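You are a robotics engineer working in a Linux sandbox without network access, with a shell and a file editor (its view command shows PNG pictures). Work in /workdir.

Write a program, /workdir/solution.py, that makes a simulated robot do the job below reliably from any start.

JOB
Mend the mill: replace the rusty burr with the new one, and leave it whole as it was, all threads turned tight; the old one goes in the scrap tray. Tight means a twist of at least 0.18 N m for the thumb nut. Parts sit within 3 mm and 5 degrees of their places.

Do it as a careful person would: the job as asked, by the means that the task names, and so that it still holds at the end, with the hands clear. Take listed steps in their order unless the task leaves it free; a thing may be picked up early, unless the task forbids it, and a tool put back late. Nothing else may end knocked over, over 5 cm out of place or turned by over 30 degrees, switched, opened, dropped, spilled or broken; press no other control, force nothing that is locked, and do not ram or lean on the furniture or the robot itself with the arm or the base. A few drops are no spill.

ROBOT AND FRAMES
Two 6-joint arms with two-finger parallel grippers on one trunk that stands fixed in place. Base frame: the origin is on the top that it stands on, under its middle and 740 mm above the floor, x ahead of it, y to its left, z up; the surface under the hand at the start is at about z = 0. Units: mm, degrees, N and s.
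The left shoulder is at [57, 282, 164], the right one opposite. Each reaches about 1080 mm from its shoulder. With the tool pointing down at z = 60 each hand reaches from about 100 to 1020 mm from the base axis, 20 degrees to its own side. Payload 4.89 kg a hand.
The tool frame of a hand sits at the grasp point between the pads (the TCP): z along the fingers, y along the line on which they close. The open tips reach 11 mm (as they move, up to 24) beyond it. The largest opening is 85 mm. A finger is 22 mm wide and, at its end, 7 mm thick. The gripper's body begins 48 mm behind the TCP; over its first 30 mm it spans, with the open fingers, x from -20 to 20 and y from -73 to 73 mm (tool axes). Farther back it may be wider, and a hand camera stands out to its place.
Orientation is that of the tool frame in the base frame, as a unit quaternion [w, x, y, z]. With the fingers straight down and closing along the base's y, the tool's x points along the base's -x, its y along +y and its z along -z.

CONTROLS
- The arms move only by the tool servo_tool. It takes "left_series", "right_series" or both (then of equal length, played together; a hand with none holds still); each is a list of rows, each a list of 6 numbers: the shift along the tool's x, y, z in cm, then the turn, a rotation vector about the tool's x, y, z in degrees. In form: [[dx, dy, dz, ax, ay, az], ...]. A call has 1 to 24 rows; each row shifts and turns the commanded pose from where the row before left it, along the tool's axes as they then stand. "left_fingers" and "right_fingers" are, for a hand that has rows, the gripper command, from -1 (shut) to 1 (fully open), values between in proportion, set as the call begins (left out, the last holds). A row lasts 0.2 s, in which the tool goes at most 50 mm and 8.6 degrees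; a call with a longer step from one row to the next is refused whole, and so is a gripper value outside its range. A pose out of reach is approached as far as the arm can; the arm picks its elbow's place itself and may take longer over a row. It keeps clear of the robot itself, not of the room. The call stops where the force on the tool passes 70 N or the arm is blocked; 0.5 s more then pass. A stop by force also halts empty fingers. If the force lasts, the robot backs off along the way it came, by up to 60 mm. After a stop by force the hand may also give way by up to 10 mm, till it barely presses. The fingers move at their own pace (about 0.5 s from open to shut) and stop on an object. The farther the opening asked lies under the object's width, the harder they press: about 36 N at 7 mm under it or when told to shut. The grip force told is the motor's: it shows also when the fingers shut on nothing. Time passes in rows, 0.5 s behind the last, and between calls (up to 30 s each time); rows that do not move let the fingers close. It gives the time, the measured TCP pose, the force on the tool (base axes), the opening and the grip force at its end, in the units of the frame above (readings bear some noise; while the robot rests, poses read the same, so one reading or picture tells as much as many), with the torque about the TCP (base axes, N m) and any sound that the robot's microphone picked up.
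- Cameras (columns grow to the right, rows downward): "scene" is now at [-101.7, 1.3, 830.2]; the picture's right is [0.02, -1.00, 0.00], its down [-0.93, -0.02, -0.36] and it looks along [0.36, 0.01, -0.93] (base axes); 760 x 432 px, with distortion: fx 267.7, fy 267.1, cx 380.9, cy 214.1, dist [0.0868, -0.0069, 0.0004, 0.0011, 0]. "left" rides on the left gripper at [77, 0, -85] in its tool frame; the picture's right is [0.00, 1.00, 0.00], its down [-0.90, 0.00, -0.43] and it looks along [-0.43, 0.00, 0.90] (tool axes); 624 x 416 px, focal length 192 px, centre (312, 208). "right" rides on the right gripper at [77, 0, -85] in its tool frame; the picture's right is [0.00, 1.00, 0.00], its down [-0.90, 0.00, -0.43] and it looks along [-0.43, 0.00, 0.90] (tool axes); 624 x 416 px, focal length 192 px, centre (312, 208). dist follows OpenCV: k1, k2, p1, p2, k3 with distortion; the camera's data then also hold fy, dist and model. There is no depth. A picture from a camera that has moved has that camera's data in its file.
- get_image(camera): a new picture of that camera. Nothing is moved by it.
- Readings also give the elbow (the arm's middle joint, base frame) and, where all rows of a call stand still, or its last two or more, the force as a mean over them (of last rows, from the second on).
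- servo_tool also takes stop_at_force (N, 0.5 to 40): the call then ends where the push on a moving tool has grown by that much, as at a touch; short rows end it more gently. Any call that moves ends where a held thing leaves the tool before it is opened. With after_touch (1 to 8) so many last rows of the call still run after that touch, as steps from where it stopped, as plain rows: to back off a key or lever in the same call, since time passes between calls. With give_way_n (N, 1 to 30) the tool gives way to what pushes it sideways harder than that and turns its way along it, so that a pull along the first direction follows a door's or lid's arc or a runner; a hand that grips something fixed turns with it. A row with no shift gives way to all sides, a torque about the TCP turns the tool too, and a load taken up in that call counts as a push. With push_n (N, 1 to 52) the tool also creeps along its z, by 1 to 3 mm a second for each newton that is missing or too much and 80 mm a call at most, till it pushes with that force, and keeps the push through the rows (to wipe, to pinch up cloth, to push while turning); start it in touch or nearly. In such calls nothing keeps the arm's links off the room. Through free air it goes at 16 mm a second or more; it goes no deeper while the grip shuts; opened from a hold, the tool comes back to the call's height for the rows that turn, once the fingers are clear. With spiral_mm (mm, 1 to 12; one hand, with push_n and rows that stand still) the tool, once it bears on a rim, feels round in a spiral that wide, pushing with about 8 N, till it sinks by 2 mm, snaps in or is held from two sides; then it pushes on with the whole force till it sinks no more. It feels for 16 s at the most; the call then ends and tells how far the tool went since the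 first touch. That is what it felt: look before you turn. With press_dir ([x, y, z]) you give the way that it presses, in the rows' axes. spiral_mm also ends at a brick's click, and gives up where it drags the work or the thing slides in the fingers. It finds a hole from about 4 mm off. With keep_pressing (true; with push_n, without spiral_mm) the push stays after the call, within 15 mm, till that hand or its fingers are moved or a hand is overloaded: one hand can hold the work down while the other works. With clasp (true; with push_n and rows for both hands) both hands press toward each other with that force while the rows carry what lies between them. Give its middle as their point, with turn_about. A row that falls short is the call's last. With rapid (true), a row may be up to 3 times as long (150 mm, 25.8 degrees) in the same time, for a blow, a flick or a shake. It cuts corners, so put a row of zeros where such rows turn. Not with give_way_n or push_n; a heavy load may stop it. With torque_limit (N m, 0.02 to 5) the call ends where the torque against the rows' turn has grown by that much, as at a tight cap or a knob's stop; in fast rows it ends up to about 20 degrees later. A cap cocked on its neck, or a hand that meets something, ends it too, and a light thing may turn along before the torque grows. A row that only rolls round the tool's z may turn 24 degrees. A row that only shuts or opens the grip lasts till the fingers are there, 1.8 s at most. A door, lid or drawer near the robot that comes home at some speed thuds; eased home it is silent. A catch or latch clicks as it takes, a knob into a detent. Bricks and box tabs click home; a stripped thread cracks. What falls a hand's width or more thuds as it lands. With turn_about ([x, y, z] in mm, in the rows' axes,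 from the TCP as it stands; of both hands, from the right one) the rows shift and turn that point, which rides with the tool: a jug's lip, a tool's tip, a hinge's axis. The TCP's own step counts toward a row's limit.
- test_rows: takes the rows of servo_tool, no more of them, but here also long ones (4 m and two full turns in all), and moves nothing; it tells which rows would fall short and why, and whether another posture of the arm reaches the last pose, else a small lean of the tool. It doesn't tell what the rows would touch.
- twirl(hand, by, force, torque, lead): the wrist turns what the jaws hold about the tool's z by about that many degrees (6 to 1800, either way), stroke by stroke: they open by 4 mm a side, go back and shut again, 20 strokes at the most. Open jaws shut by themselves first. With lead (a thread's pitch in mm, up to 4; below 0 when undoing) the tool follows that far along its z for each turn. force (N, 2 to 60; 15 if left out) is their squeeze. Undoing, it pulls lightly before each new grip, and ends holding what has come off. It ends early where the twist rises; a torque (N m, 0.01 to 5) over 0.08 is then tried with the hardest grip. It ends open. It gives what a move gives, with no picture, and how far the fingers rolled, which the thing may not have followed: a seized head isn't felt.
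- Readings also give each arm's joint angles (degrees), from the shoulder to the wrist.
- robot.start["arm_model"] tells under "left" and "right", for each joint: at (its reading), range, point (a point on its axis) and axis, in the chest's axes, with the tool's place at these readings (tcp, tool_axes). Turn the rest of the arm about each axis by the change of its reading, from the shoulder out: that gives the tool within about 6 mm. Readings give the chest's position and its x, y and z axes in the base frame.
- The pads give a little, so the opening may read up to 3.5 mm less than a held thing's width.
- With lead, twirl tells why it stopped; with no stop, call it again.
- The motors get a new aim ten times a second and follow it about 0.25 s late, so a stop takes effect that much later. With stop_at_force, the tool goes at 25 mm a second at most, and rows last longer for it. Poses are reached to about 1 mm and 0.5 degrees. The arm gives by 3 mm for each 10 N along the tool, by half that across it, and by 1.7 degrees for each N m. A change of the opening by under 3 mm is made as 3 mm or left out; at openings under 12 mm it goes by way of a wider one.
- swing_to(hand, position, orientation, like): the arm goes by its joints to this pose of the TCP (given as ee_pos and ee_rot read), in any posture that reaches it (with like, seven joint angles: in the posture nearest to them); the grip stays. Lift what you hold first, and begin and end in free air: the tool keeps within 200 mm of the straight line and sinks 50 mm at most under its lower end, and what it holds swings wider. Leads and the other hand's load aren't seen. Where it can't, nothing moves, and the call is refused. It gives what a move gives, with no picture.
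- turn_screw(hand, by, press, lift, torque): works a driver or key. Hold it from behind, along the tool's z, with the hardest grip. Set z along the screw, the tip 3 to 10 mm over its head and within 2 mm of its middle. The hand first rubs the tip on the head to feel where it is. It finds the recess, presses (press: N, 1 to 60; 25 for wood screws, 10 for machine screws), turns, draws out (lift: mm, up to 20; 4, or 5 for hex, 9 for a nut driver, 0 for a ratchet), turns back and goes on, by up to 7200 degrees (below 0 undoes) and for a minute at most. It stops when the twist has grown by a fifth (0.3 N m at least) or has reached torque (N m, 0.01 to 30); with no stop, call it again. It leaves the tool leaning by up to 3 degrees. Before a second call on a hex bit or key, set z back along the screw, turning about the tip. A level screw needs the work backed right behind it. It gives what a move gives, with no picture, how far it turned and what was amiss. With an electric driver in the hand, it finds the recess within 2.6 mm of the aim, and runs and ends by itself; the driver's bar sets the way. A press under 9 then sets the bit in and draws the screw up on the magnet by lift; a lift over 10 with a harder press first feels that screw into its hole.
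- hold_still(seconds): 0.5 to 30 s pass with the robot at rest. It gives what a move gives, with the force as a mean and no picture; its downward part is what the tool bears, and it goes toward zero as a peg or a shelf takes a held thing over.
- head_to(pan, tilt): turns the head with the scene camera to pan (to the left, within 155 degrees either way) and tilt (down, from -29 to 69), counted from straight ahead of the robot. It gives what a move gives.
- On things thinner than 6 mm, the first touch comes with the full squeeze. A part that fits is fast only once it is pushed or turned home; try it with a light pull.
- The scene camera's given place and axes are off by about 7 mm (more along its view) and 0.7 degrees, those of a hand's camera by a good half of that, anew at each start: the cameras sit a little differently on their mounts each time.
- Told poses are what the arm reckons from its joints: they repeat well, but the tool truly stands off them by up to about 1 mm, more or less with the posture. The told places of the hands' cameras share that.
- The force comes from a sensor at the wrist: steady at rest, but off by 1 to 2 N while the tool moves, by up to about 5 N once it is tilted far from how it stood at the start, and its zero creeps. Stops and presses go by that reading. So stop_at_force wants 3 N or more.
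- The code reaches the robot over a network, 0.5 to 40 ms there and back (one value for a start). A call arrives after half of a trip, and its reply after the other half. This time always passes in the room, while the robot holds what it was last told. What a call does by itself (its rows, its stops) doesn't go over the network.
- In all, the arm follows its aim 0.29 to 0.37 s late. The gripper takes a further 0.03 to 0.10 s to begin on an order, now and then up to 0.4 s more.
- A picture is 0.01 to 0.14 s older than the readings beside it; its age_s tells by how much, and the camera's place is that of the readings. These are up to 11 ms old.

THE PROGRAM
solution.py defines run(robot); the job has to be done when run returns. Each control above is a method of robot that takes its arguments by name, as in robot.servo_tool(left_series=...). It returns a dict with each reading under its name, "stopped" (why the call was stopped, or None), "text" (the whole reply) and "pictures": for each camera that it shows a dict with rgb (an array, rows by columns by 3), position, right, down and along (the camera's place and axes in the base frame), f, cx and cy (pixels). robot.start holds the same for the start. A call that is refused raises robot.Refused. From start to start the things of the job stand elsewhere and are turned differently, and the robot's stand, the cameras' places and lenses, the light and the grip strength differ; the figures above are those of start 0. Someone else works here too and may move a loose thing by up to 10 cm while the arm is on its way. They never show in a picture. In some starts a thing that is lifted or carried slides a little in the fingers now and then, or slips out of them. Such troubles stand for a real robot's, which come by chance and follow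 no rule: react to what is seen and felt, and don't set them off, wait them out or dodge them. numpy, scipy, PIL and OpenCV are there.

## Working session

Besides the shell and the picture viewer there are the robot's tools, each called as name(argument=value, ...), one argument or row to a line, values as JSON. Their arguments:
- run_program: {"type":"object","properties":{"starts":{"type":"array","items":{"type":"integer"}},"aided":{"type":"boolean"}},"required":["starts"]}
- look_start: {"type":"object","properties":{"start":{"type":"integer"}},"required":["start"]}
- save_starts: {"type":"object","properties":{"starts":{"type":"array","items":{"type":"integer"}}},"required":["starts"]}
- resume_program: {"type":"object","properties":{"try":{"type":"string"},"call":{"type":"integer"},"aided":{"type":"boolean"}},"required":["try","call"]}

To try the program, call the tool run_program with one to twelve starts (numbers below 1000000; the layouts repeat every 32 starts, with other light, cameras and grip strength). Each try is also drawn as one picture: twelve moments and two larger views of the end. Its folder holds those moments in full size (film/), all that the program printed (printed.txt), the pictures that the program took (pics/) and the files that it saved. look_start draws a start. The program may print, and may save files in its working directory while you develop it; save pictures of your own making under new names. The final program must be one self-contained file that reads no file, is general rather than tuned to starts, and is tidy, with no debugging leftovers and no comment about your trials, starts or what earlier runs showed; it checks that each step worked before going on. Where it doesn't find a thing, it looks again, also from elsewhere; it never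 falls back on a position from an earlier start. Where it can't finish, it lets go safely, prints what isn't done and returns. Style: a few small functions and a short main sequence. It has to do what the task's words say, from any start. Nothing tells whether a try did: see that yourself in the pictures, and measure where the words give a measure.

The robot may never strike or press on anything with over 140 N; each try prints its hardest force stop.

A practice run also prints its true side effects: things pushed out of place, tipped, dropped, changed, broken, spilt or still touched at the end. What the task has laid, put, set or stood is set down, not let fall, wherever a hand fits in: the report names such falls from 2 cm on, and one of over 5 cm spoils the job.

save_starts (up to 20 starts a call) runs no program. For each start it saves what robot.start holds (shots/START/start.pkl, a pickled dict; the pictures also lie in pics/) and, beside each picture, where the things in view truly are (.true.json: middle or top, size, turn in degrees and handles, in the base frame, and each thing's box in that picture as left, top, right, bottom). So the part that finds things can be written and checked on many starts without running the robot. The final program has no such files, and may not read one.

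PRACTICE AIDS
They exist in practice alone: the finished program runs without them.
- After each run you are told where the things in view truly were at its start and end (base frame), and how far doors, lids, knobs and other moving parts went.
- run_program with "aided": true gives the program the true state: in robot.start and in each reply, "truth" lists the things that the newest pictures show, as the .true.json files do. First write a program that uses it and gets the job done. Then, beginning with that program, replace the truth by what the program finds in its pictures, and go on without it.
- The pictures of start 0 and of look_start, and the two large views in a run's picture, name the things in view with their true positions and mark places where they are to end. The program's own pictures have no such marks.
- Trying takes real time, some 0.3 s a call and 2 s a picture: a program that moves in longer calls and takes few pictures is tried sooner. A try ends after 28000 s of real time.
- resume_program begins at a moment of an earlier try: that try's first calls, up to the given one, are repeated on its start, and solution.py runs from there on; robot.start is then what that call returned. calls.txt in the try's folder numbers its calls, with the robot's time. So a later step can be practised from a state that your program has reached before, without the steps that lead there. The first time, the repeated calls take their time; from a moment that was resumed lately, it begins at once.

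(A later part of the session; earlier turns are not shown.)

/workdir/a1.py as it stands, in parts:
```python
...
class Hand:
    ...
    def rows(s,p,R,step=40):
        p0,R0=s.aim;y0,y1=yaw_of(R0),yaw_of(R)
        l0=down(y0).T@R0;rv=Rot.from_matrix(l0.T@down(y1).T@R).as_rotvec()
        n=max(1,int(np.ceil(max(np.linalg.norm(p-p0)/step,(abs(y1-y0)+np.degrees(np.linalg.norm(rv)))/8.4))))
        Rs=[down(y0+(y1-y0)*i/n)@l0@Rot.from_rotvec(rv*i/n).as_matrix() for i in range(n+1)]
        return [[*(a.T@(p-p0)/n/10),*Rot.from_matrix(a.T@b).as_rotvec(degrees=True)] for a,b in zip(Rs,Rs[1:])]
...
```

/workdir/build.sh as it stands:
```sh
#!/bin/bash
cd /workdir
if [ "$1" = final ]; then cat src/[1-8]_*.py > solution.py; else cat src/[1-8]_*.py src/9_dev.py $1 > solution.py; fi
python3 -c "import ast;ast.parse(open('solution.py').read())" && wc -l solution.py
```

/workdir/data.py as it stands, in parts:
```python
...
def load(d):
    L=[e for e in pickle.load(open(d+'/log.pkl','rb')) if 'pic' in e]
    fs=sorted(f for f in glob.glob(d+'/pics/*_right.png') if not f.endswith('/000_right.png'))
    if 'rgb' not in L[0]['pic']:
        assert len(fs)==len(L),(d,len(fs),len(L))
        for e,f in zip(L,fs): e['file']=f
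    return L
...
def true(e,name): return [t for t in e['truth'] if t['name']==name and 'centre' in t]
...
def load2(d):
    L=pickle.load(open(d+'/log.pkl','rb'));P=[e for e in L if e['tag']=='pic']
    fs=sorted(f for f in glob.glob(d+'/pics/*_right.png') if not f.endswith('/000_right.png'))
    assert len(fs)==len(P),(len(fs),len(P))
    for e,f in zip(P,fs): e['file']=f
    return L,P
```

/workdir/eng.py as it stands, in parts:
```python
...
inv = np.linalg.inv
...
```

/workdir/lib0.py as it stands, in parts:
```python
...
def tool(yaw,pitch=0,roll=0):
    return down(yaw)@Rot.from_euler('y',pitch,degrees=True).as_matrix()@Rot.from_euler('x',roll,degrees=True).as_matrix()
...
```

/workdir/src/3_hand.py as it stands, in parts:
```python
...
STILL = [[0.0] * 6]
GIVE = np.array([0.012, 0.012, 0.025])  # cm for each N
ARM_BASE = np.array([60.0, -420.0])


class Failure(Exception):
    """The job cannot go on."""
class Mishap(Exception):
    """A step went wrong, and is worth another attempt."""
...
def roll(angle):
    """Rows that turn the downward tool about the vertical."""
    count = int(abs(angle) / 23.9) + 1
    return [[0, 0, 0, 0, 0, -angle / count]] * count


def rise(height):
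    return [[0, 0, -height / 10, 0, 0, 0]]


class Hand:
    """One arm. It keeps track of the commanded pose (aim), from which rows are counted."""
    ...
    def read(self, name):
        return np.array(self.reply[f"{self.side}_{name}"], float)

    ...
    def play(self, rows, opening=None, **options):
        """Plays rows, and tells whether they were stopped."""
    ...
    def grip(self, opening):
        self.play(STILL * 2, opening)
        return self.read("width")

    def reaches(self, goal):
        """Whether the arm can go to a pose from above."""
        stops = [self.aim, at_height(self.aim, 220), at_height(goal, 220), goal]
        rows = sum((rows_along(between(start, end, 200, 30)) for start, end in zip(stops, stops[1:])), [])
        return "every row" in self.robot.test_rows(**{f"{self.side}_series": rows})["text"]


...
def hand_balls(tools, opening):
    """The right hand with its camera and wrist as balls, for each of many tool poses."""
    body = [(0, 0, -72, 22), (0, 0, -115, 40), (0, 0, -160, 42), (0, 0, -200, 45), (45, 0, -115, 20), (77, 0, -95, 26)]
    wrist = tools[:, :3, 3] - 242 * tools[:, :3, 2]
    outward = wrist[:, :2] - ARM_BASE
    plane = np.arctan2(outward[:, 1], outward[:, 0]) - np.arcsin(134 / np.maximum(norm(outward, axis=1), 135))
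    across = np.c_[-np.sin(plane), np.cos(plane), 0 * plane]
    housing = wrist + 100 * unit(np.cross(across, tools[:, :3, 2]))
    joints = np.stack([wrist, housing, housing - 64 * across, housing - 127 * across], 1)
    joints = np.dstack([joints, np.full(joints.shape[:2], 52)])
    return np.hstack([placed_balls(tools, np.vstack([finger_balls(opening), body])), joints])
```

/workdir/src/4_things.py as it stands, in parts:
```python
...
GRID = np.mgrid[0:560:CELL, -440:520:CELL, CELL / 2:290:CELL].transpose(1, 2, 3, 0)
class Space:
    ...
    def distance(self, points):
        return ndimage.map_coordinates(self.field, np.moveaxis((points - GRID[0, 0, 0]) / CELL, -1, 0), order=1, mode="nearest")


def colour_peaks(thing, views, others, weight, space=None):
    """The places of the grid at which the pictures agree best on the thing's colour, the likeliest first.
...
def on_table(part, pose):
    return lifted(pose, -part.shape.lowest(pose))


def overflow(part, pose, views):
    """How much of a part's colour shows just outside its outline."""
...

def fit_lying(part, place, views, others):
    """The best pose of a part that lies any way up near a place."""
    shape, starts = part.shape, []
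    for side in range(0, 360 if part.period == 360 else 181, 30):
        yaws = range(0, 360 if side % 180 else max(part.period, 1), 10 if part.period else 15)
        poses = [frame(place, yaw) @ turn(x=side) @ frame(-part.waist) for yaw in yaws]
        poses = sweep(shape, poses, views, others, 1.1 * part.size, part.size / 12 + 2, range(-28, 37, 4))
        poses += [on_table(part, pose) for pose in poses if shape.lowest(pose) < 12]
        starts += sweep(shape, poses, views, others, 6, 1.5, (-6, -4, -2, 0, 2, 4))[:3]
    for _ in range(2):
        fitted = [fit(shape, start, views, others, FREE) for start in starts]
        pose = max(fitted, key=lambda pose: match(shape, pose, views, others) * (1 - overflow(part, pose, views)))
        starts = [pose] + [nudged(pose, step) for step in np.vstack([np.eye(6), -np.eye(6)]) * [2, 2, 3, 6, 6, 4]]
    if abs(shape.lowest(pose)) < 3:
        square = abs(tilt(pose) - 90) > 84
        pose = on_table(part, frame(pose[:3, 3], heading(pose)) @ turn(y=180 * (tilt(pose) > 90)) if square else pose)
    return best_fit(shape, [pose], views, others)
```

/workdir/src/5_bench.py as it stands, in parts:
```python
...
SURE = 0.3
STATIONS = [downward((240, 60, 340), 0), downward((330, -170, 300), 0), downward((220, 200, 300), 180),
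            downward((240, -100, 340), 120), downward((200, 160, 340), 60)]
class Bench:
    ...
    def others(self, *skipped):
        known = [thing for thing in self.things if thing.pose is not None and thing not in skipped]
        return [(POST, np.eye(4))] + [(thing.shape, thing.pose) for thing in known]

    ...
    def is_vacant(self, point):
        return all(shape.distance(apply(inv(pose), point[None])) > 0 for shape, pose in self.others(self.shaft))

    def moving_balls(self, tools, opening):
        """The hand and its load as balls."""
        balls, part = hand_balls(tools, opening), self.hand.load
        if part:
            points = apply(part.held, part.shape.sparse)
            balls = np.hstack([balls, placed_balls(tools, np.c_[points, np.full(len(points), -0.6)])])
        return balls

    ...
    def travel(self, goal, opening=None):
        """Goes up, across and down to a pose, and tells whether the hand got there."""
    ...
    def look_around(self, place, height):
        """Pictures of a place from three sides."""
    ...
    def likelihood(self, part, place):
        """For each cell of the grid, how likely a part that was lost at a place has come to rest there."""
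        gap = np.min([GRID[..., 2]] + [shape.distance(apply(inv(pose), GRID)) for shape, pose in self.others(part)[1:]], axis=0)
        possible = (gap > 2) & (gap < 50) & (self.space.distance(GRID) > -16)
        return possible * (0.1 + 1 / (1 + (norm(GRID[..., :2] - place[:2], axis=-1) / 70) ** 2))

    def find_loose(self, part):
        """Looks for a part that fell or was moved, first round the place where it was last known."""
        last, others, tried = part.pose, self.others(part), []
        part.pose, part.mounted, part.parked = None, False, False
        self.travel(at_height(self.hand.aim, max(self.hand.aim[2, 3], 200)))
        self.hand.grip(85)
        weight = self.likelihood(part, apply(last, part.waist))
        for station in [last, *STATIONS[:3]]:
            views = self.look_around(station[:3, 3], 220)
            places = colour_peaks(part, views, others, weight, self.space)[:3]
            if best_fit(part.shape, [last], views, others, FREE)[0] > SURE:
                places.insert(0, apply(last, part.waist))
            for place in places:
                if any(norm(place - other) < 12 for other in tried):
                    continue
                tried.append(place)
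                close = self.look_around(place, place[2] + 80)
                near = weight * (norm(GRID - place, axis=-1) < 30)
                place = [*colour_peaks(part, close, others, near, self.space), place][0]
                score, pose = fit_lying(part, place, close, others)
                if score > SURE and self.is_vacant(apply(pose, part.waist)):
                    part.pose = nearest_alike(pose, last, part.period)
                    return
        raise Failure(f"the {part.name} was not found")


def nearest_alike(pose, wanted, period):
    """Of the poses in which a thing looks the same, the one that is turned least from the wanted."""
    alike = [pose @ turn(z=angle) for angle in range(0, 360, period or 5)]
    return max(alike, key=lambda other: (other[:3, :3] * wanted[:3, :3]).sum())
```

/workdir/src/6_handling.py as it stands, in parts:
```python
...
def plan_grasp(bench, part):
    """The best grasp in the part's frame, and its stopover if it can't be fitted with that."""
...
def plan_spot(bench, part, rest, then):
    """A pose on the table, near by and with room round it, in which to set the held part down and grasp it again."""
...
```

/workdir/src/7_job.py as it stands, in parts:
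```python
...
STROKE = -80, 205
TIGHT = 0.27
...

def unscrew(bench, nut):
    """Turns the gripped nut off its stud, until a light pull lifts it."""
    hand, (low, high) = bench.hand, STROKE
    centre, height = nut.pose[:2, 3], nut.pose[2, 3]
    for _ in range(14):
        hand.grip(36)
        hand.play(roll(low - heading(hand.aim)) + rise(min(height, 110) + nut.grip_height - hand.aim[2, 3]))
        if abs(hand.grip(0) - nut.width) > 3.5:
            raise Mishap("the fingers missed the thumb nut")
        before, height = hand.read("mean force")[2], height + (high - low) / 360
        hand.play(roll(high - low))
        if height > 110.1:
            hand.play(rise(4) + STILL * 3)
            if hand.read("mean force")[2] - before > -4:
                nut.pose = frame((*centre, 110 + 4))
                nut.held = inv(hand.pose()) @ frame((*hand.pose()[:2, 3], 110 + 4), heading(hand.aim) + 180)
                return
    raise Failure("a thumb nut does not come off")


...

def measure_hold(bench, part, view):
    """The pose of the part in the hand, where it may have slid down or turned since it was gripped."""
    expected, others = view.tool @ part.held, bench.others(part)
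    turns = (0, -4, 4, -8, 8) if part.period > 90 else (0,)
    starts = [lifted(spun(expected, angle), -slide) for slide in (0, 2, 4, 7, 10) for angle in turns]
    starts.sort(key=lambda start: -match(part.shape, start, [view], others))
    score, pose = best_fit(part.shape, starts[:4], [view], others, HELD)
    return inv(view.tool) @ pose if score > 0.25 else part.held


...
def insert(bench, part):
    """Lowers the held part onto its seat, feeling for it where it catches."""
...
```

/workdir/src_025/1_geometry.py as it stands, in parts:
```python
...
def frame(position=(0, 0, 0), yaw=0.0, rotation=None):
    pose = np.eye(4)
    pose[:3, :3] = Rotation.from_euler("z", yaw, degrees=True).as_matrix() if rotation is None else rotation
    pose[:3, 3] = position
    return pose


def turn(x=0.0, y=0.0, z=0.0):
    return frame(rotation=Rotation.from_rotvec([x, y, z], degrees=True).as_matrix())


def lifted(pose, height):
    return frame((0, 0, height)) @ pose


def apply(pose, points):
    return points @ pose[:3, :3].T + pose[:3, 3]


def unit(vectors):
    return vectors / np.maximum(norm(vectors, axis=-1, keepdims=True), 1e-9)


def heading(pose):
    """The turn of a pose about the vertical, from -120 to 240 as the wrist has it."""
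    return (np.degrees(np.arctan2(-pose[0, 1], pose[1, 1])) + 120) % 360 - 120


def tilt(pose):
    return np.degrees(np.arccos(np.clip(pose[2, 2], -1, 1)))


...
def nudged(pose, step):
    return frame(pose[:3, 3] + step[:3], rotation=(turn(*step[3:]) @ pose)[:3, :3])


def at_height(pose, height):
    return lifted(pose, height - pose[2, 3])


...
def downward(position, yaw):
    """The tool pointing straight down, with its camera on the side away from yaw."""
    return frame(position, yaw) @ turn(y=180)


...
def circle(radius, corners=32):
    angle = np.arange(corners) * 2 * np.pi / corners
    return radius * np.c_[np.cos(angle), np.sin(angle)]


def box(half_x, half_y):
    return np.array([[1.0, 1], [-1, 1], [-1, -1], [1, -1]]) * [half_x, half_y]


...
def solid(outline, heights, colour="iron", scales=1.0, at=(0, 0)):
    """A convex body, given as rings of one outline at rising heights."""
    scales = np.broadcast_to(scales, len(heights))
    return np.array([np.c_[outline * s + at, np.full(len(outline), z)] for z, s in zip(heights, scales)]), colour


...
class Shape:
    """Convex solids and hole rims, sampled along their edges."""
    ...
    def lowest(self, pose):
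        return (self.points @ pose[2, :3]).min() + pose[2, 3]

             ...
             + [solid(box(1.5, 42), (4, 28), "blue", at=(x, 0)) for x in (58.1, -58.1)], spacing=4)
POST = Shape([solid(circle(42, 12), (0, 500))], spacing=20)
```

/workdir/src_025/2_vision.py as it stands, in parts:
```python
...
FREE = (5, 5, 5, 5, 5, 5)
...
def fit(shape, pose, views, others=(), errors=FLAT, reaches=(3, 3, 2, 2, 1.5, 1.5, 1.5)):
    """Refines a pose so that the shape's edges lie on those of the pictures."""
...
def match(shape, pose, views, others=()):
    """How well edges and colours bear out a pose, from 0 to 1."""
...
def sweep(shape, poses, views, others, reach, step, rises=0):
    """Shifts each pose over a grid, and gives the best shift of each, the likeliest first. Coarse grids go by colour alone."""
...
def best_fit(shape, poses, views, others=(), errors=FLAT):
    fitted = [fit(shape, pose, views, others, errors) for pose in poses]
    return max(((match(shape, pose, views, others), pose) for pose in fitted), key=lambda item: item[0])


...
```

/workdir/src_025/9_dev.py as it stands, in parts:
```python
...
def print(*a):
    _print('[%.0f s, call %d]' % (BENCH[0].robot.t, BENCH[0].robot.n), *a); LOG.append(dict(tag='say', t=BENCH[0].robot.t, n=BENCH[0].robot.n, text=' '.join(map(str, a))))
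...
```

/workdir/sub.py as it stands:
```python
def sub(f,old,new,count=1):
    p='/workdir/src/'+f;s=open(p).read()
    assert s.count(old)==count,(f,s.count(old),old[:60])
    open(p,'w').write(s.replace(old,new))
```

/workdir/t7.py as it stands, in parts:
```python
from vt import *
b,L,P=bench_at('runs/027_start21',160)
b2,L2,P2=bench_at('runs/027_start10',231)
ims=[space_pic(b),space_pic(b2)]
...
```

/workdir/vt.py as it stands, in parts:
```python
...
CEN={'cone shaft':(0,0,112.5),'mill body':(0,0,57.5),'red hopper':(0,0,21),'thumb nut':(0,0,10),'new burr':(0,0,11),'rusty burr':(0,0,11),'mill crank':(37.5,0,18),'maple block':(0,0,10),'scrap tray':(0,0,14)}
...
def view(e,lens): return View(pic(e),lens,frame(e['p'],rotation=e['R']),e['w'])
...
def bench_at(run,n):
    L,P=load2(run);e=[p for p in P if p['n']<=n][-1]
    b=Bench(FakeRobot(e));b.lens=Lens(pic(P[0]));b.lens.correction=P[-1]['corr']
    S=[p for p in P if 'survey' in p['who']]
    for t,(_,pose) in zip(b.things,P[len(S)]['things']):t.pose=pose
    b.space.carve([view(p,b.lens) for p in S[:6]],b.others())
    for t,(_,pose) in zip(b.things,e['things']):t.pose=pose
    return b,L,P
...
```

```bash
cd /workdir && python3 - <<'E'
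from sub import sub
s=open('src/4_things.py').read()
a=s.index('def fit_lying')
s=s[:a]+'''def fit_lying(part, place, views, others):
    """The best pose of a part that lies any way up near a place, on the table or on top of something."""
    shape, starts = part.shape, []
    for side in range(0, 360 if part.period == 360 else 181, 30):
        yaws = range(0, 360 if side % 180 else max(part.period, 1), 10 if part.period else 15)
        poses = [frame(place, yaw) @ turn(x=side) @ frame(-part.waist) for yaw in yaws]
        rough = sweep(shape, poses, views, others, 1.1 * part.size, part.size / 12 + 2, range(-28, 37, 4))
        rough += sweep(shape, [on_table(part, pose) for pose in poses], views, others, 1.1 * part.size, 2)[:6]
        starts += sweep(shape, rough, views, others, 6, 1.5, (-6, -4, -2, 0, 2, 4))[:3]
    for _ in range(2):
        fitted = [fit(shape, start, views, others, FREE) for start in starts]
        pose = max(fitted, key=lambda pose: match(shape, pose, views, others) * (1 - overflow(part, pose, views)))
        starts = [pose] + [nudged(pose, step) for step in np.vstack([np.eye(6), -np.eye(6)]) * [2, 2, 3, 6, 6, 4]]
    if abs(tilt(pose) - 90) > 82:
        pose = frame(apply(pose, shape.middle), heading(pose)) @ turn(y=180 * (tilt(pose) > 90)) @ frame(-shape.middle)
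    return best_fit(shape, [on_table(part, pose) if shape.lowest(pose) < 3 else pose], views, others)
'''
open('src/4_things.py','w').write(s)
sub('5_bench.py','''        return all(shape.distance(apply(inv(pose), point[None])) > 0 for shape, pose in self.others(self.shaft))
''','''        known = [shape.distance(apply(inv(pose), point[None])) for shape, pose in self.others(self.shaft)]
        return min(known) > 0 and self.space.distance(point[None]) > -14
''')
sub('5_bench.py','''        last, others, tried = part.pose, self.others(part), []
''','''        last, others, tried, best = part.pose, self.others(part), [], SURE
''')
sub('5_bench.py','''                if score > SURE and self.is_vacant(apply(pose, part.waist)):
                    part.pose = nearest_alike(pose, last, part.period)
                    return
        raise''','''                if score > best and self.is_vacant(apply(pose, part.waist)):
                    best, found = score, nearest_alike(pose, last, part.period)
                if best > 0.42:
                    break
            if best > SURE:
                part.pose = found
                return
        raise''')
sub('3_hand.py','''        """Whether the arm can go to a pose from above."""
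        stops = [self.aim, at_height(self.aim, 220), at_height(goal, 220), goal]
''','''        """Whether the arm can go to a pose from above, the last of the way along the fingers."""
        back = goal @ frame((0, 0, -55))
        stops = [self.aim, at_height(self.aim, 220), at_height(back, 220), back, goal]
''')
sub('3_hand.py','''    """The right hand with its camera and wrist as balls, for each of many tool poses."""''','''    """The right hand with its camera, wrist and forearm as balls, for each of many tool poses."""''')
sub('3_hand.py','''    joints = np.stack([wrist, housing, housing - 64 * across, housing - 127 * across], 1)
    joints = np.dstack([joints, np.full(joints.shape[:2], 52)])
''','''    end = housing - 127 * across
    inward = np.r_[ARM_BASE, 163] - end
    span = norm(inward, axis=1, keepdims=True)
    bend = np.arccos(np.clip((span ** 2 + FOREARM ** 2 - UPPER_ARM ** 2) / (2 * span * FOREARM), -1, 1))
    forearm = unit(inward) * np.cos(bend) + unit(np.cross(across, inward)) * np.sin(bend)
    joints = np.stack([wrist, housing, housing - 64 * across] + [end + length * forearm for length in (0, 80, 160, 240)], 1)
    joints = np.dstack([joints, np.broadcast_to([52, 52, 52, 52, 44, 44, 44], joints.shape[:2])])
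''')
sub('3_hand.py','''ARM_BASE = np.array([60.0, -420.0])
''','''ARM_BASE, UPPER_ARM, FOREARM = np.array([60.0, -420.0]), 425, 392
''')
s=open('src/7_job.py').read()
a=s.index('def unscrew');b=s.index('def measure_hold')
s=s[:a]+'''def regrip(hand, nut, yaw, height):
    """Takes a new grip on a nut that is on its stud, and gives the twist that the empty hand reads."""
    hand.grip(36)
    hand.play(roll(yaw - heading(hand.aim)) + rise(np.clip(height, 104, 110) + nut.grip_height - hand.aim[2, 3]) + STILL)
    slack = hand.read("moment")[2]
    if abs(hand.grip(0) - nut.width) > 3.5:
        raise Mishap("the thumb nut is not on its stud")
    return slack


def unscrew(bench, nut):
    """Turns the gripped nut off its stud, until a light pull lifts it."""
    hand, (low, high), height = bench.hand, STROKE, nut.pose[2, 3]
    for _ in range(14):
        regrip(hand, nut, low, height)
        before, height = hand.read("mean force")[2], height + (high - low) / 360
        hand.play(roll(high - low))
        if height > 110.1:
            hand.play(rise(4) + STILL * 3)
            if hand.read("mean force")[2] - before > -4:
                nut.pose = frame((*hand.pose()[:2, 3], 110 + 4), heading(hand.aim) + 180)
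                nut.held = inv(hand.pose()) @ nut.pose
                return
    raise Failure("a thumb nut does not come off")


def tighten(hand, nut):
    """Turns the nut on in small steps, and tells whether it got tight."""
    slack = regrip(hand, nut, 150, 104)
    for _ in range(30):
        hand.play(roll(-4) + STILL)
        if hand.read("moment")[2] - slack > TIGHT:
            return True
    return False


def screw_on(bench, nut):
    """Turns the nut down its stud until the twist rises at the end of the thread, and then tight."""
    hand, (low, high), height = bench.hand, STROKE, 110
    hand.load = None
    for _ in range(16):
        regrip(hand, nut, high, height)
        stopped = hand.play(roll(low - high), torque_limit=0.1)
        height -= (high - heading(hand.aim)) / 360
        if stopped and height < 104.6 and tighten(hand, nut):
            return
    raise Mishap("the thumb nut does not get tight")


'''+s[b:]
open('src/7_job.py','w').write(s)
E
cat > fl.py <<'E'
# replays every find_loose of the given runs on the logged pictures
from vt import *
class Out(Exception):pass
for r in sys.argv[1:]:
    L,P=load2(r)
    for i,e in enumerate(L):
        if e['tag']=='move' and 'grip<find_loose' in e['who']:
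            pics=[]
            for x in L[i:]:
                if x['tag']=='pic':
                    if 'look_around<find_loose' not in x['who']:break
                    pics.append(x)
            b,_,_=bench_at(r,pics[0]['n'])
            part=[t for t in b.things if t.pose is None][0]
            f=[x for x in L[i:] if x['tag']=='fit' and x['who'].startswith('find_loose')][0];part.pose=f['start']
            it=iter(range(0,len(pics)-2,3));used=[]
            def la(place,h):
                k=next(it,None)
                if k is None:raise Out()
                used.append(k);return [view(p,b.lens) for p in pics[k:k+3]]
            b.look_around=la;b.travel=lambda *a:0;b.hand.grip=lambda *a:0
            sc=[];_f=fit_lying
            def fit_lying(*a):
                o=_f(*a);sc.append('%.2f'%o[0]);return o
            t0=time.time();nm={'crank':'mill crank','hopper':'red hopper'}.get(part.name,part.name)
            try:b.find_loose(part);c=apply(part.pose,np.array(CEN[nm],float))
            except (Out,Failure):c=None
            fit_lying=_f
            T=[t for p in pics if p['truth'] for t in true(p,nm)]
            t=min(T,key=lambda t:norm(t['centre']-c)) if T and c is not None else (T[0] if T else None)
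            print(r[5:],pics[0]['n'],part.name,len(pics),sc,'NOT FOUND' if c is None else '%s t%.0f'%(c.round(),tilt(part.pose)),'true',t and (t['centre'],t['tilt']),'%.0fs'%(time.time()-t0),flush=True)
E
(python3 fl.py runs/027_start{10,12,16,21,22} > o1.txt 2>&1 &  python3 fl.py runs/027_start{26,30,31} > o2.txt 2>&1; wait); cat o1.txt o2.txt
```

```text
027_start10 82 thumb nut 6 [] [197.  15. 120.] t0 true ([197.0, 16.0, 120.0], 0) 26s
027_start10 217 new burr 6 [] [332. -20.  25.] t120 true ([332.0, -20.0, 25.0], 122) 47s
027_start12 232 thumb nut 6 [] [322. -57.  12.] t64 true ([323.0, -57.0, 12.0], 62) 22s
027_start16 32 crank 6 [] [253.  91.  13.] t93 true ([252.0, 90.0, 12.0], 90) 69s
027_start21 170 rusty burr 6 [] [140.  87.  89.] t0 true ([139.0, 88.0, 89.0], 0) 30s
027_start22 226 thumb nut 6 [] [103. -35.  10.] t0 true ([104.0, -37.0, 10.0], 0) 23s
027_start26 294 thumb nut 12 [] [326. 215.  10.] t180 true None 26s
027_start26 320 thumb nut 6 [] [326. 215.  10.] t180 true None 23s
027_start26 376 thumb nut 6 [] [ 313. -168.   12.] t63 true ([313.0, -169.0, 12.0], 61) 22s
027_start26 484 thumb nut 6 [] [211. 126. 120.] t0 true ([211.0, 124.0, 119.0], 0) 20s
027_start26 592 thumb nut 6 [] [212. 126. 120.] t0 true ([211.0, 125.0, 118.0], 0) 18s
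027_start30 171 rusty burr 6 [] [236. 303.  15.] t0 true ([236.0, 303.0, 15.0], 0) 47s
027_start30 219 new burr 6 [] [ 242. -172.   31.] t0 true ([242.0, -171.0, 31.0], 0) 36s
027_start31 397 crank 6 [] [290. 114.  14.] t76 true ([290.0, 114.0, 14.0], 75) 57s
```

```bash
cd /workdir && python3 - <<'E'
from sub import sub
s=open('src/5_bench.py').read()
a=s.index('    def find_loose');b=s.index('def nearest_alike')
s=s[:a]+'''    def sightings(self, part, last):
        """Goes to the likely places of a lost part one by one, and gives the best fit at each."""
        others, weight, tried = self.others(part), self.likelihood(part, apply(last, part.waist)), []
        for station in [last, *STATIONS[:3]]:
            views = self.look_around(station[:3, 3], 220)
            places = colour_peaks(part, views, others, weight, self.space)[:3]
            if best_fit(part.shape, [last], views, others, FREE)[0] > SURE:
                places.insert(0, apply(last, part.waist))
            for place in places:
                if all(norm(place - other) > 12 for other in tried):
                    tried.append(place)
                    close = self.look_around(place, place[2] + 80)
                    near = colour_peaks(part, close, others, weight * (norm(GRID - place, axis=-1) < 30), self.space)
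                    yield fit_lying(part, [*near, place][0], close, others)

    def find_loose(self, part):
        """Looks for a part that fell or was moved, first round the place where it was last known."""
        last, best, found = part.pose, SURE, None
        part.pose, part.mounted, part.parked = None, False, False
        self.travel(at_height(self.hand.aim, max(self.hand.aim[2, 3], 200)))
        self.hand.grip(85)
        for score, pose in self.sightings(part, last):
            if score > best and self.is_vacant(apply(pose, part.waist)):
                best, found = score, pose
            if best > 0.42:
                break
        if found is None:
            raise Failure(f"the {part.name} was not found")
        part.pose = nearest_alike(found, last, part.period)


'''+s[b:]
open('src/5_bench.py','w').write(s)
E
sed -i "s/'look_around<find_loose' not in x\['who'\]/'look_around<' not in x['who']/; s/x\['who'\].startswith('find_loose')/x['who'].startswith(('find_loose','sightings'))/" fl.py
cat > pk.py <<'E'
from vt import *
runs={}
for r in sorted(glob.glob('runs/02[357]_start*')):runs[int(r.split('start')[1])]=r
def gaps(b,part,tool):
    B=b.moving_balls(tool[None],part.opening)[0]
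    k=np.min([sh.distance(apply(inv(p),B[:,:3])) for sh,p in b.others(part)],0)-B[:,3];s=b.space.distance(B[:,:3])-B[:,3]
    return '%d/%d(%d)'%(k.min(),s.min(),s.argmin())
for n in sorted(runs)[int(sys.argv[1])::2]:
    L,P=load2(runs[n]);S=[p for p in P if 'survey' in p['who']]
    b,_,_=bench_at(runs[n],P[len(S)]['n']);out=[]
    for part in (b.crank,*b.nuts,b.hopper):
        part.mounted=True;g,_=plan_grasp(b,part);part.mounted=False;part.held=inv(g);b.hand.load=part;b.hand.aim=lifted(part.pose@g,30)
        sp=plan_spot(b,part,np.eye(4),g);out.append('%s (%d,%d) %s'%(part.name[-3:],*(sp@g)[:2,3],gaps(b,part,sp@g)));part.pose=sp;b.hand.load=None
    print(n,*out,flush=True)
E
(python3 pk.py 0 > o1.txt 2>&1 &  python3 pk.py 1 > o2.txt 2>&1; wait); cat o1.txt o2.txt | sort -n
```

```text
0 ank (251,182) 25/31(104) nut (315,-90) 28/27(0) nut (375,-120) 28/24(23) per (405,-195) 29/65(36)
1 ank (255,52) 28/105(22) nut (120,-105) 30/168(36) nut (255,120) 30/98(22) per (330,-75) 30/29(22)
2 ank (123,-12) 28/29(36) nut (345,-105) 29/33(22) nut (315,225) 28/6(33) per (405,-165) 31/51(38)
3 ank (298,-20) 28/76(36) nut (360,15) 34/31(29) nut (330,165) 27/18(29) per (375,-75) 28/58(29)
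4 ank (330,-82) 30/29(22) nut (405,-120) 28/26(22) nut (315,105) 25/4(29) per (405,-210) 31/48(36)
5 ank (281,197) 30/38(33) nut (285,-60) 29/19(22) nut (330,285) 33/24(33) per (360,-195) 41/17(36)
6 ank (297,-26) 31/21(22) nut (315,-105) 33/32(36) nut (405,-105) 33/45(22) per (360,-180) 29/5(36)
7 ank (273,-12) 28/34(22) nut (120,-105) 27/42(36) nut (240,195) 31/77(33) per (300,135) 25/19(22)
8 ank (152,153) 28/161(33) nut (270,0) 30/59(22) nut (165,30) 26/91(36) per (330,-120) 28/20(57)
9 ank (123,-57) 27/6(36) nut (255,-45) 27/30(22) nut (285,225) 28/28(33) per (360,-210) 47/15(36)
10 ank (104,-67) 29/18(36) nut (300,180) 30/14(29) nut (300,105) 14/14(33) per (345,375) 31/13(33)
11 ank (281,-27) 28/32(22) nut (255,-105) 27/34(36) nut (270,180) 32/31(10) per (270,-195) 28/31(36)
12 ank (135,-7) 28/34(36) nut (375,-105) 30/34(10) nut (150,165) 31/151(33) per (405,-180) 29/43(36)
13 ank (300,52) 26/19(22) nut (270,-90) 27/24(36) nut (270,135) 30/16(29) per (345,-135) 29/40(36)
14 ank (138,2) 28/63(36) nut (300,-75) 30/43(22) nut (330,255) 25/21(33) per (330,360) 27/14(33)
15 ank (157,120) 27/151(36) nut (330,-90) 28/65(36) nut (135,0) 30/47(36) per (405,-135) 29/54(12)
16 ank (288,92) 27/76(22) nut (135,0) 26/39(36) nut (300,255) 27/39(22) per (330,-15) 30/36(22)
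17 ank (123,-57) 26/64(36) nut (195,-120) 28/43(36) nut (330,180) 29/38(33) per (345,270) 31/35(33)
18 ank (326,62) 26/32(22) nut (330,-105) 28/39(22) nut (150,165) 32/146(22) per (405,-195) 28/49(44)
19 ank (262,60) 25/48(10) nut (285,-30) 29/26(0) nut (315,-90) 28/44(23) per (390,-120) 29/28(10)
20 ank (255,187) 27/20(22) nut (195,-60) 26/39(36) nut (270,-15) 32/25(22) per (375,-255) 77/27(22)
21 ank (104,-67) 18/63(36) nut (240,210) 24/11(33) nut (255,135) 14/9(33) per (330,375) 16/-20(33)
22 ank (300,82) 27/17(22) nut (300,-60) 28/35(22) nut (285,150) 28/28(22) per (315,-180) 26/8(36)
24 ank (300,22) 28/45(22) nut (315,75) 28/28(22) nut (360,-30) 34/26(10) per (375,-240) 29/10(36)
25 ank (104,187) 26/146(10) nut (165,-45) 27/18(36) nut (300,240) 27/36(22) per (390,-195) 34/21(36)
26 ank (300,-82) 26/30(22) nut (360,-150) 26/28(38) nut (285,210) 21/22(22) per (405,-225) 28/21(36)
27 ank (285,52) 28/27(22) nut (135,-105) 31/92(36) nut (285,120) 29/34(33) per (390,-195) 30/33(40)
29 ank (123,182) 27/135(10) nut (285,-60) 27/42(36) nut (345,-15) 28/32(22) per (360,-120) 31/30(37)
30 ank (296,17) 28/34(22) nut (285,-75) 28/40(36) nut (255,195) 21/22(10) per (360,-165) 27/24(39)
31 ank (315,112) 28/52(22) nut (330,-15) 28/51(22) nut (315,165) 28/47(22) per (360,-90) 29/30(40)
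```

```bash
cd /workdir && wc -l src/* && grep -n "def sightings\|def regrip\|def tighten\|def level_crank\|FOREARM" src/*.py && sed -n '/^def plan_spot/,/^def set_down/p' src/6_handling.py && cat o1.txt o2.txt | sort -n | grep -E "^(10|21|6|22) "
```

```text
  210 src/1_geometry.py
  187 src/2_vision.py
  129 src/3_hand.py
  131 src/4_things.py
  179 src/5_bench.py
  197 src/6_handling.py
  279 src/7_job.py
   45 src/9_dev.py
 1357 total
src/3_hand.py:7:ARM_BASE, UPPER_ARM, FOREARM = np.array([60.0, -420.0]), 425, 392
src/3_hand.py:125:    bend = np.arccos(np.clip((span ** 2 + FOREARM ** 2 - UPPER_ARM ** 2) / (2 * span * FOREARM), -1, 1))
src/5_bench.py:145:    def sightings(self, part, last):
src/7_job.py:52:def regrip(hand, nut, yaw, height):
src/7_job.py:78:def tighten(hand, nut):
src/7_job.py:212:def level_crank(bench):
def plan_spot(bench, part, rest, then):
    """A pose on the table, near by and with room round it, in which to set the held part down and grasp it again."""
    hand, grasp = bench.hand, inv(part.held)
    places = np.mgrid[105:410:15, -270:440:15, 10:11].reshape(3, -1).T
    own, other = (norm(places[:, :2] - base, axis=1) for base in (ARM_BASE, ARM_BASE * [1, -1]))
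    places = places[(own > 285) & (own < 850) & (other > 270)]
    places = places[bench.crowding(np.c_[places, np.full(len(places), 6)][:, None], 20, part) == 0]
    rest = frame((*-apply(rest, part.shape.middle)[:2], 0)) @ rest
    spots = np.array([frame((x, y, 0), yaw - heading(rest @ grasp)) @ rest for x, y, _ in places for yaw in range(-60, 181, 30)])
    costs = np.array([0.2 * norm(offset(hand.aim, tool)[:2]) + 0.05 * abs(heading(tool) - heading(hand.aim)) for tool in spots @ grasp])
    costs[~wrist_can(spots @ then)] = np.inf
    for some in np.array_split(np.arange(len(spots)), 8):
        costs[some] += bench.crowding(bench.moving_balls(spots[some] @ grasp, part.opening), 28, part)
        costs[some] += 10 * bench.crowding(hand_balls(spots[some] @ then, part.opening), 6, part)
    for spot in spots[np.argsort(costs)[:60]]:
        if hand.reaches(spot @ grasp) and hand.reaches(spot @ then):
            return spot
    raise Failure(f"there is no room for the {part.name}")


def set_down(bench, part, target):
6 ank (297,-26) 31/21(22) nut (315,-105) 33/32(36) nut (405,-105) 33/45(22) per (360,-180) 29/5(36)
10 ank (104,-67) 29/18(36) nut (300,180) 30/14(29) nut (300,105) 14/14(33) per (345,375) 31/13(33)
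21 ank (104,-67) 18/63(36) nut (240,210) 24/11(33) nut (255,135) 14/9(33) per (330,375) 16/-20(33)
22 ank (300,82) 27/17(22) nut (300,-60) 28/35(22) nut (285,150) 28/28(22) per (315,-180) 26/8(36)
```

```bash
cd /workdir && cat > t9.py <<'E'
from vt import *
tool=downward((388,-15.9,429.2),0)[None];B=hand_balls(tool,85)[0];d=unit(B[-1,:3]-B[-2,:3]);print('elbow',B[-4,:3]+392*d,'told 72.1 -402.9 589')
src=open('src/6_handling.py').read();src=src[src.index('def plan_spot'):src.index('def set_down')]
def gaps(b,part,tool):
    B=b.moving_balls(tool[None],part.opening)[0]
    k=np.min([sh.distance(apply(inv(p),B[:,:3])) for sh,p in b.others(part)],0)-B[:,3];s=b.space.distance(B[:,:3])-B[:,3]
    return '%d/%d(%d)'%(k.min(),s.min(),s.argmin())
for name,edit in (('now',src),('wide',src.replace('other > 270','other > 190').replace('own > 285','own > 260').replace('105:410:15','90:410:15'))):
  exec(edit)
  for r in ('runs/027_start21','runs/027_start10','runs/023_start6'):
    for order in ('cnnh','hcnn'):
        L,P=load2(r);S=[p for p in P if 'survey' in p['who']]
        b,_,_=bench_at(r,P[len(S)]['n']);out=[]
        for part in ((b.crank,*b.nuts,b.hopper) if order=='cnnh' else (b.hopper,b.crank,*b.nuts)):
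            part.mounted=True;g,_=plan_grasp(b,part);part.mounted=False;part.held=inv(g);b.hand.load=part;b.hand.aim=lifted(part.pose@g,30)
            sp=plan_spot(b,part,np.eye(4),g);out.append('%s (%d,%d y%d) %s'%(part.name[-3:],*(sp@g)[:2,3],heading(sp@g),gaps(b,part,sp@g)));part.pose=sp;b.hand.load=None
        print(name,r[-7:],*out,flush=True)
E
python3 t9.py; grep -h "would meet\|itself" -o runs/02[357]*/calls.txt 2>/dev/null | sort | uniq -c; python3 - <<'E'
import pickle,glob,collections,re
c=collections.Counter()
for r in glob.glob('/workdir/runs/02[357]_start*'):
    for e in pickle.load(open(r+'/log.pkl','rb')):
        if e['tag']=='test':c[re.sub(r'[\d., ]+',' ',e['text'].split('(',1)[1].split(';')[0])]+=1
        if e['tag']=='move':
            for x in e['ex']:
                if 'leant' in x or 'reach' in x:c[r[-11:]+' '+re.sub(r'[\d., ]+',' ',x)[:120]]+=1
for k,v in c.most_common():print(v,k)
E
```

```text
elbow [  73.96091849 -405.24689183  587.51435612] told 72.1 -402.9 589
now start21 ank (104,-67 y90) 18/63(36) nut (240,210 y90) 24/11(33) nut (255,135 y-30) 14/9(33) per (330,375 y150) 16/-20(33)
now start21 per (105,-75 y30) 17/52(36) ank (240,202 y90) 23/11(33) nut (240,-45 y60) 23/10(22) nut (315,-270 y90) 45/17(29)
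now start10 ank (104,-67 y90) 29/18(36) nut (300,180 y120) 30/14(29) nut (300,105 y-30) 14/14(33) per (345,375 y150) 31/13(33)
now start10 per (105,-90 y90) 25/16(36) ank (300,172 y90) 28/11(22) nut (270,-45 y90) 20/15(22) nut (330,345 y30) 28/9(33)
now _start6 ank (297,-26 y150) 31/21(22) nut (315,-105 y60) 33/32(36) nut (405,-105 y150) 33/45(22) per (360,-180 y0) 29/5(36)
now _start6 per (315,-75 y90) 26/27(44) ank (423,-87 y60) 31/24(30) nut (105,-30 y150) 16/4(36) nut (315,120 y30) 12/6(22)
wide start21 ank (89,-82 y90) 26/53(36) nut (90,225 y-59) 22/75(29) nut (240,210 y90) 24/11(33) per (285,-270 y0) 29/4(0)
wide start21 per (90,-90 y30) 17/45(36) ank (240,202 y90) 23/11(33) nut (90,225 y-59) 22/75(29) nut (270,-255 y60) 44/27(38)
wide start10 ank (104,-67 y90) 29/18(36) nut (300,180 y120) 30/14(29) nut (135,240 y180) 28/83(22) per (345,375 y150) 31/13(33)
wide start10 per (90,-90 y90) 34/16(36) ank (122,243 y30) 28/63(10) nut (300,180 y120) 31/14(29) nut (255,405 y90) 36/29(6)
wide _start6 ank (89,262 y90) 28/70(10) nut (300,-15 y60) 29/26(22) nut (315,-75 y90) 30/50(36) per (390,-120 y90) 29/30(38)
wide _start6 per (315,-75 y90) 26/27(44) ank (89,262 y90) 28/70(10) nut (390,-105 y150) 30/44(36) nut (105,-30 y150) 16/4(36)
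312 row : joint at its end ( is at the shoulder)
157 025_start10 right hand out of reach approached as far as the arm can: row (row : joint at its end ( is at the shoulder); short by mm
4 027_start26 right hand out of reach approached as far as the arm can: row (row : the arm would meet the other arm; short by mm and d
2 027_start21 the right forearm leant on something up to N
1 row : the arm would meet the other arm
```

```bash
cd /workdir && python3 - <<'E'
from sub import sub
sub('1_geometry.py','''POST = Shape([solid(circle(42, 12), (0, 500))], spacing=20)
''','''POST_AND_IDLE_ARM = Shape([solid(circle(42, 12), (0, 500)), solid(circle(75, 12), (0, 235), at=(60, 420)),
                           solid(box(70, 100), (95, 235), at=(20, 320))], spacing=20)
''')
sub('5_bench.py','[(POST, np.eye(4))]','[(POST_AND_IDLE_ARM, np.eye(4))]')
sub('6_handling.py','''    own, other = (norm(places[:, :2] - base, axis=1) for base in (ARM_BASE, ARM_BASE * [1, -1]))
    places = places[(own > 285) & (own < 850) & (other > 270)]
''','''    places = places[np.abs(norm(places[:, :2] - ARM_BASE, axis=1) - 557) < 293]
''')
sub('6_handling.py','''    for spot in spots[np.argsort(costs)[:60]]:
        if hand.reaches(spot @ grasp) and hand.reaches(spot @ then):
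            return spot
''','''    for _ in range(40):
        spot = spots[costs.argmin()]
        if hand.reaches(spot @ grasp) and hand.reaches(spot @ then):
            return spot
        costs += 100 * (norm(spots[:, :2] - spot[:2], axis=(1, 2)) < 25)
''')
E
grep -n POST src/*.py; (python3 pk.py 0 > o1.txt 2>&1 &  python3 pk.py 1 > o2.txt 2>&1; wait); cat o1.txt o2.txt | sort -n
```

```text
src/1_geometry.py:210:POST_AND_IDLE_ARM = Shape([solid(circle(42, 12), (0, 500)), solid(circle(75, 12), (0, 235), at=(60, 420)),
src/5_bench.py:26:        return [(POST_AND_IDLE_ARM, np.eye(4))] + [(thing.shape, thing.pose) for thing in known]
0 ank (251,182) 25/31(104) nut (315,-90) 28/27(0) nut (180,180) 24/99(33) per (390,-165) 29/27(38)
1 ank (255,52) 28/105(22) nut (120,-105) 30/168(36) nut (255,120) 30/98(22) per (330,-75) 30/29(22)
2 ank (123,-12) 28/29(36) nut (345,-105) 28/33(22) nut (315,225) 28/6(33) per (405,-165) 31/51(38)
3 ank (298,-20) 28/76(36) nut (180,225) 30/128(29) nut (330,165) 27/18(29) per (375,30) 34/25(22)
4 ank (330,-82) 30/29(22) nut (405,-120) 28/26(22) nut (315,105) 25/4(29) per (405,-210) 31/48(36)
5 ank (281,197) 30/38(33) nut (285,-60) 29/19(22) nut (330,285) 33/24(33) per (360,-195) 61/17(36)
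6 ank (297,-26) 31/21(22) nut (315,-105) 34/32(36) nut (405,-105) 33/45(22) per (360,-180) 29/5(36)
7 ank (273,-12) 28/34(22) nut (120,-105) 27/42(36) nut (240,195) 31/77(33) per (300,135) 25/19(22)
8 ank (152,138) 28/146(10) nut (270,0) 32/59(22) nut (165,30) 26/91(36) per (330,-120) 28/20(57)
9 ank (123,-57) 27/6(36) nut (255,-45) 27/30(22) nut (285,225) 28/28(33) per (360,-210) 52/15(36)
10 ank (104,-67) 29/18(36) nut (300,180) 30/14(29) nut (225,405) 38/30(70) per (345,375) 31/13(33)
11 ank (281,-27) 28/32(22) nut (255,-105) 27/34(36) nut (270,180) 32/31(10) per (270,-195) 28/31(36)
12 ank (135,-7) 28/34(36) nut (375,-105) 29/34(10) nut (180,195) 32/126(33) per (405,-180) 29/43(36)
13 ank (300,52) 26/19(22) nut (270,-90) 27/24(36) nut (270,135) 30/16(29) per (345,-135) 29/40(36)
14 ank (138,2) 28/63(36) nut (300,-75) 30/43(22) nut (330,255) 25/21(33) per (315,390) 34/25(33)
15 ank (157,120) 27/151(36) nut (330,-90) 28/65(36) nut (180,225) 30/171(22) per (135,-30) 25/17(36)
16 ank (288,92) 27/76(22) nut (135,0) 26/39(36) nut (300,255) 27/35(22) per (330,-15) 30/36(22)
17 ank (123,-57) 26/64(36) nut (195,-120) 28/43(36) nut (330,180) 29/38(33) per (345,270) 31/35(33)
18 ank (326,62) 26/32(22) nut (330,-105) 28/39(22) nut (180,180) 28/133(29) per (405,-195) 28/49(44)
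19 ank (262,60) 25/48(10) nut (285,-30) 29/26(0) nut (315,-90) 32/44(23) per (390,-120) 29/28(10)
20 ank (255,187) 27/20(22) nut (195,-60) 26/39(36) nut (270,-15) 32/25(22) per (375,-255) 80/27(22)
21 ank (104,-67) 18/63(36) nut (240,210) 24/11(33) nut (255,135) 14/9(33) per (285,-270) 66/4(0)
22 ank (300,82) 27/17(22) nut (300,-60) 28/35(22) nut (285,150) 28/28(22) per (315,-180) 26/8(36)
24 ank (300,22) 28/45(22) nut (315,75) 28/28(22) nut (165,210) 23/132(29) per (225,375) 30/75(10)
25 ank (153,-42) 27/20(36) nut (330,30) 29/23(22) nut (300,240) 27/36(22) per (390,-195) 34/21(36)
26 ank (300,-82) 26/30(22) nut (360,-150) 26/28(38) nut (285,210) 21/22(22) per (405,-225) 28/21(36)
27 ank (285,52) 28/27(22) nut (135,-105) 31/92(36) nut (285,120) 29/34(33) per (225,375) 30/81(10)
29 ank (347,-11) 28/27(22) nut (120,-15) 27/23(36) nut (345,225) 20/13(22) per (330,-120) 28/21(36)
30 ank (296,17) 28/34(22) nut (285,-75) 28/40(36) nut (255,195) 21/22(10) per (360,-165) 27/24(39)
31 ank (315,112) 28/52(22) nut (330,-15) 28/51(22) nut (315,165) 28/47(22) per (360,-90) 28/30(40)
```

```bash
cd /workdir && cat > x2.py <<'E'
_play=Hand.play;_seen={};_rng=[]
def play(self,rows,opening=None,**options):
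    if not _rng:_rng.append(np.random.default_rng(int(abs(self.robot.start['right_ee_pos'][1])*10)+SEED))
    r=_rng[0];part=self.load
    if part and not options and len(rows)>=4 and np.abs(np.array(rows)[:,:2]).sum()>3:
        f=sys._getframe();fin=None
        while f:
            if f.f_code.co_name=='bring':fin=f.f_locals['finish'].__name__
            f=f.f_back
        key=(id(part),fin)
        if key not in _seen:
            _seen[key]=1
            if r.random()<CHANCE:
                k=r.integers(1,len(rows)-1);self.load=None
                _play(self,rows[:k],opening);_play(self,rows[k:k+1],85);print('DROP',part.name,self.aim[:3,3].round());self.load=part
                return _play(self,STILL*2,0)
    return _play(self,rows,opening,**options)
Hand.play=play;SEED=1;CHANCE=0.55
E
./build.sh x2.py
```

```text
1377 solution.py
```

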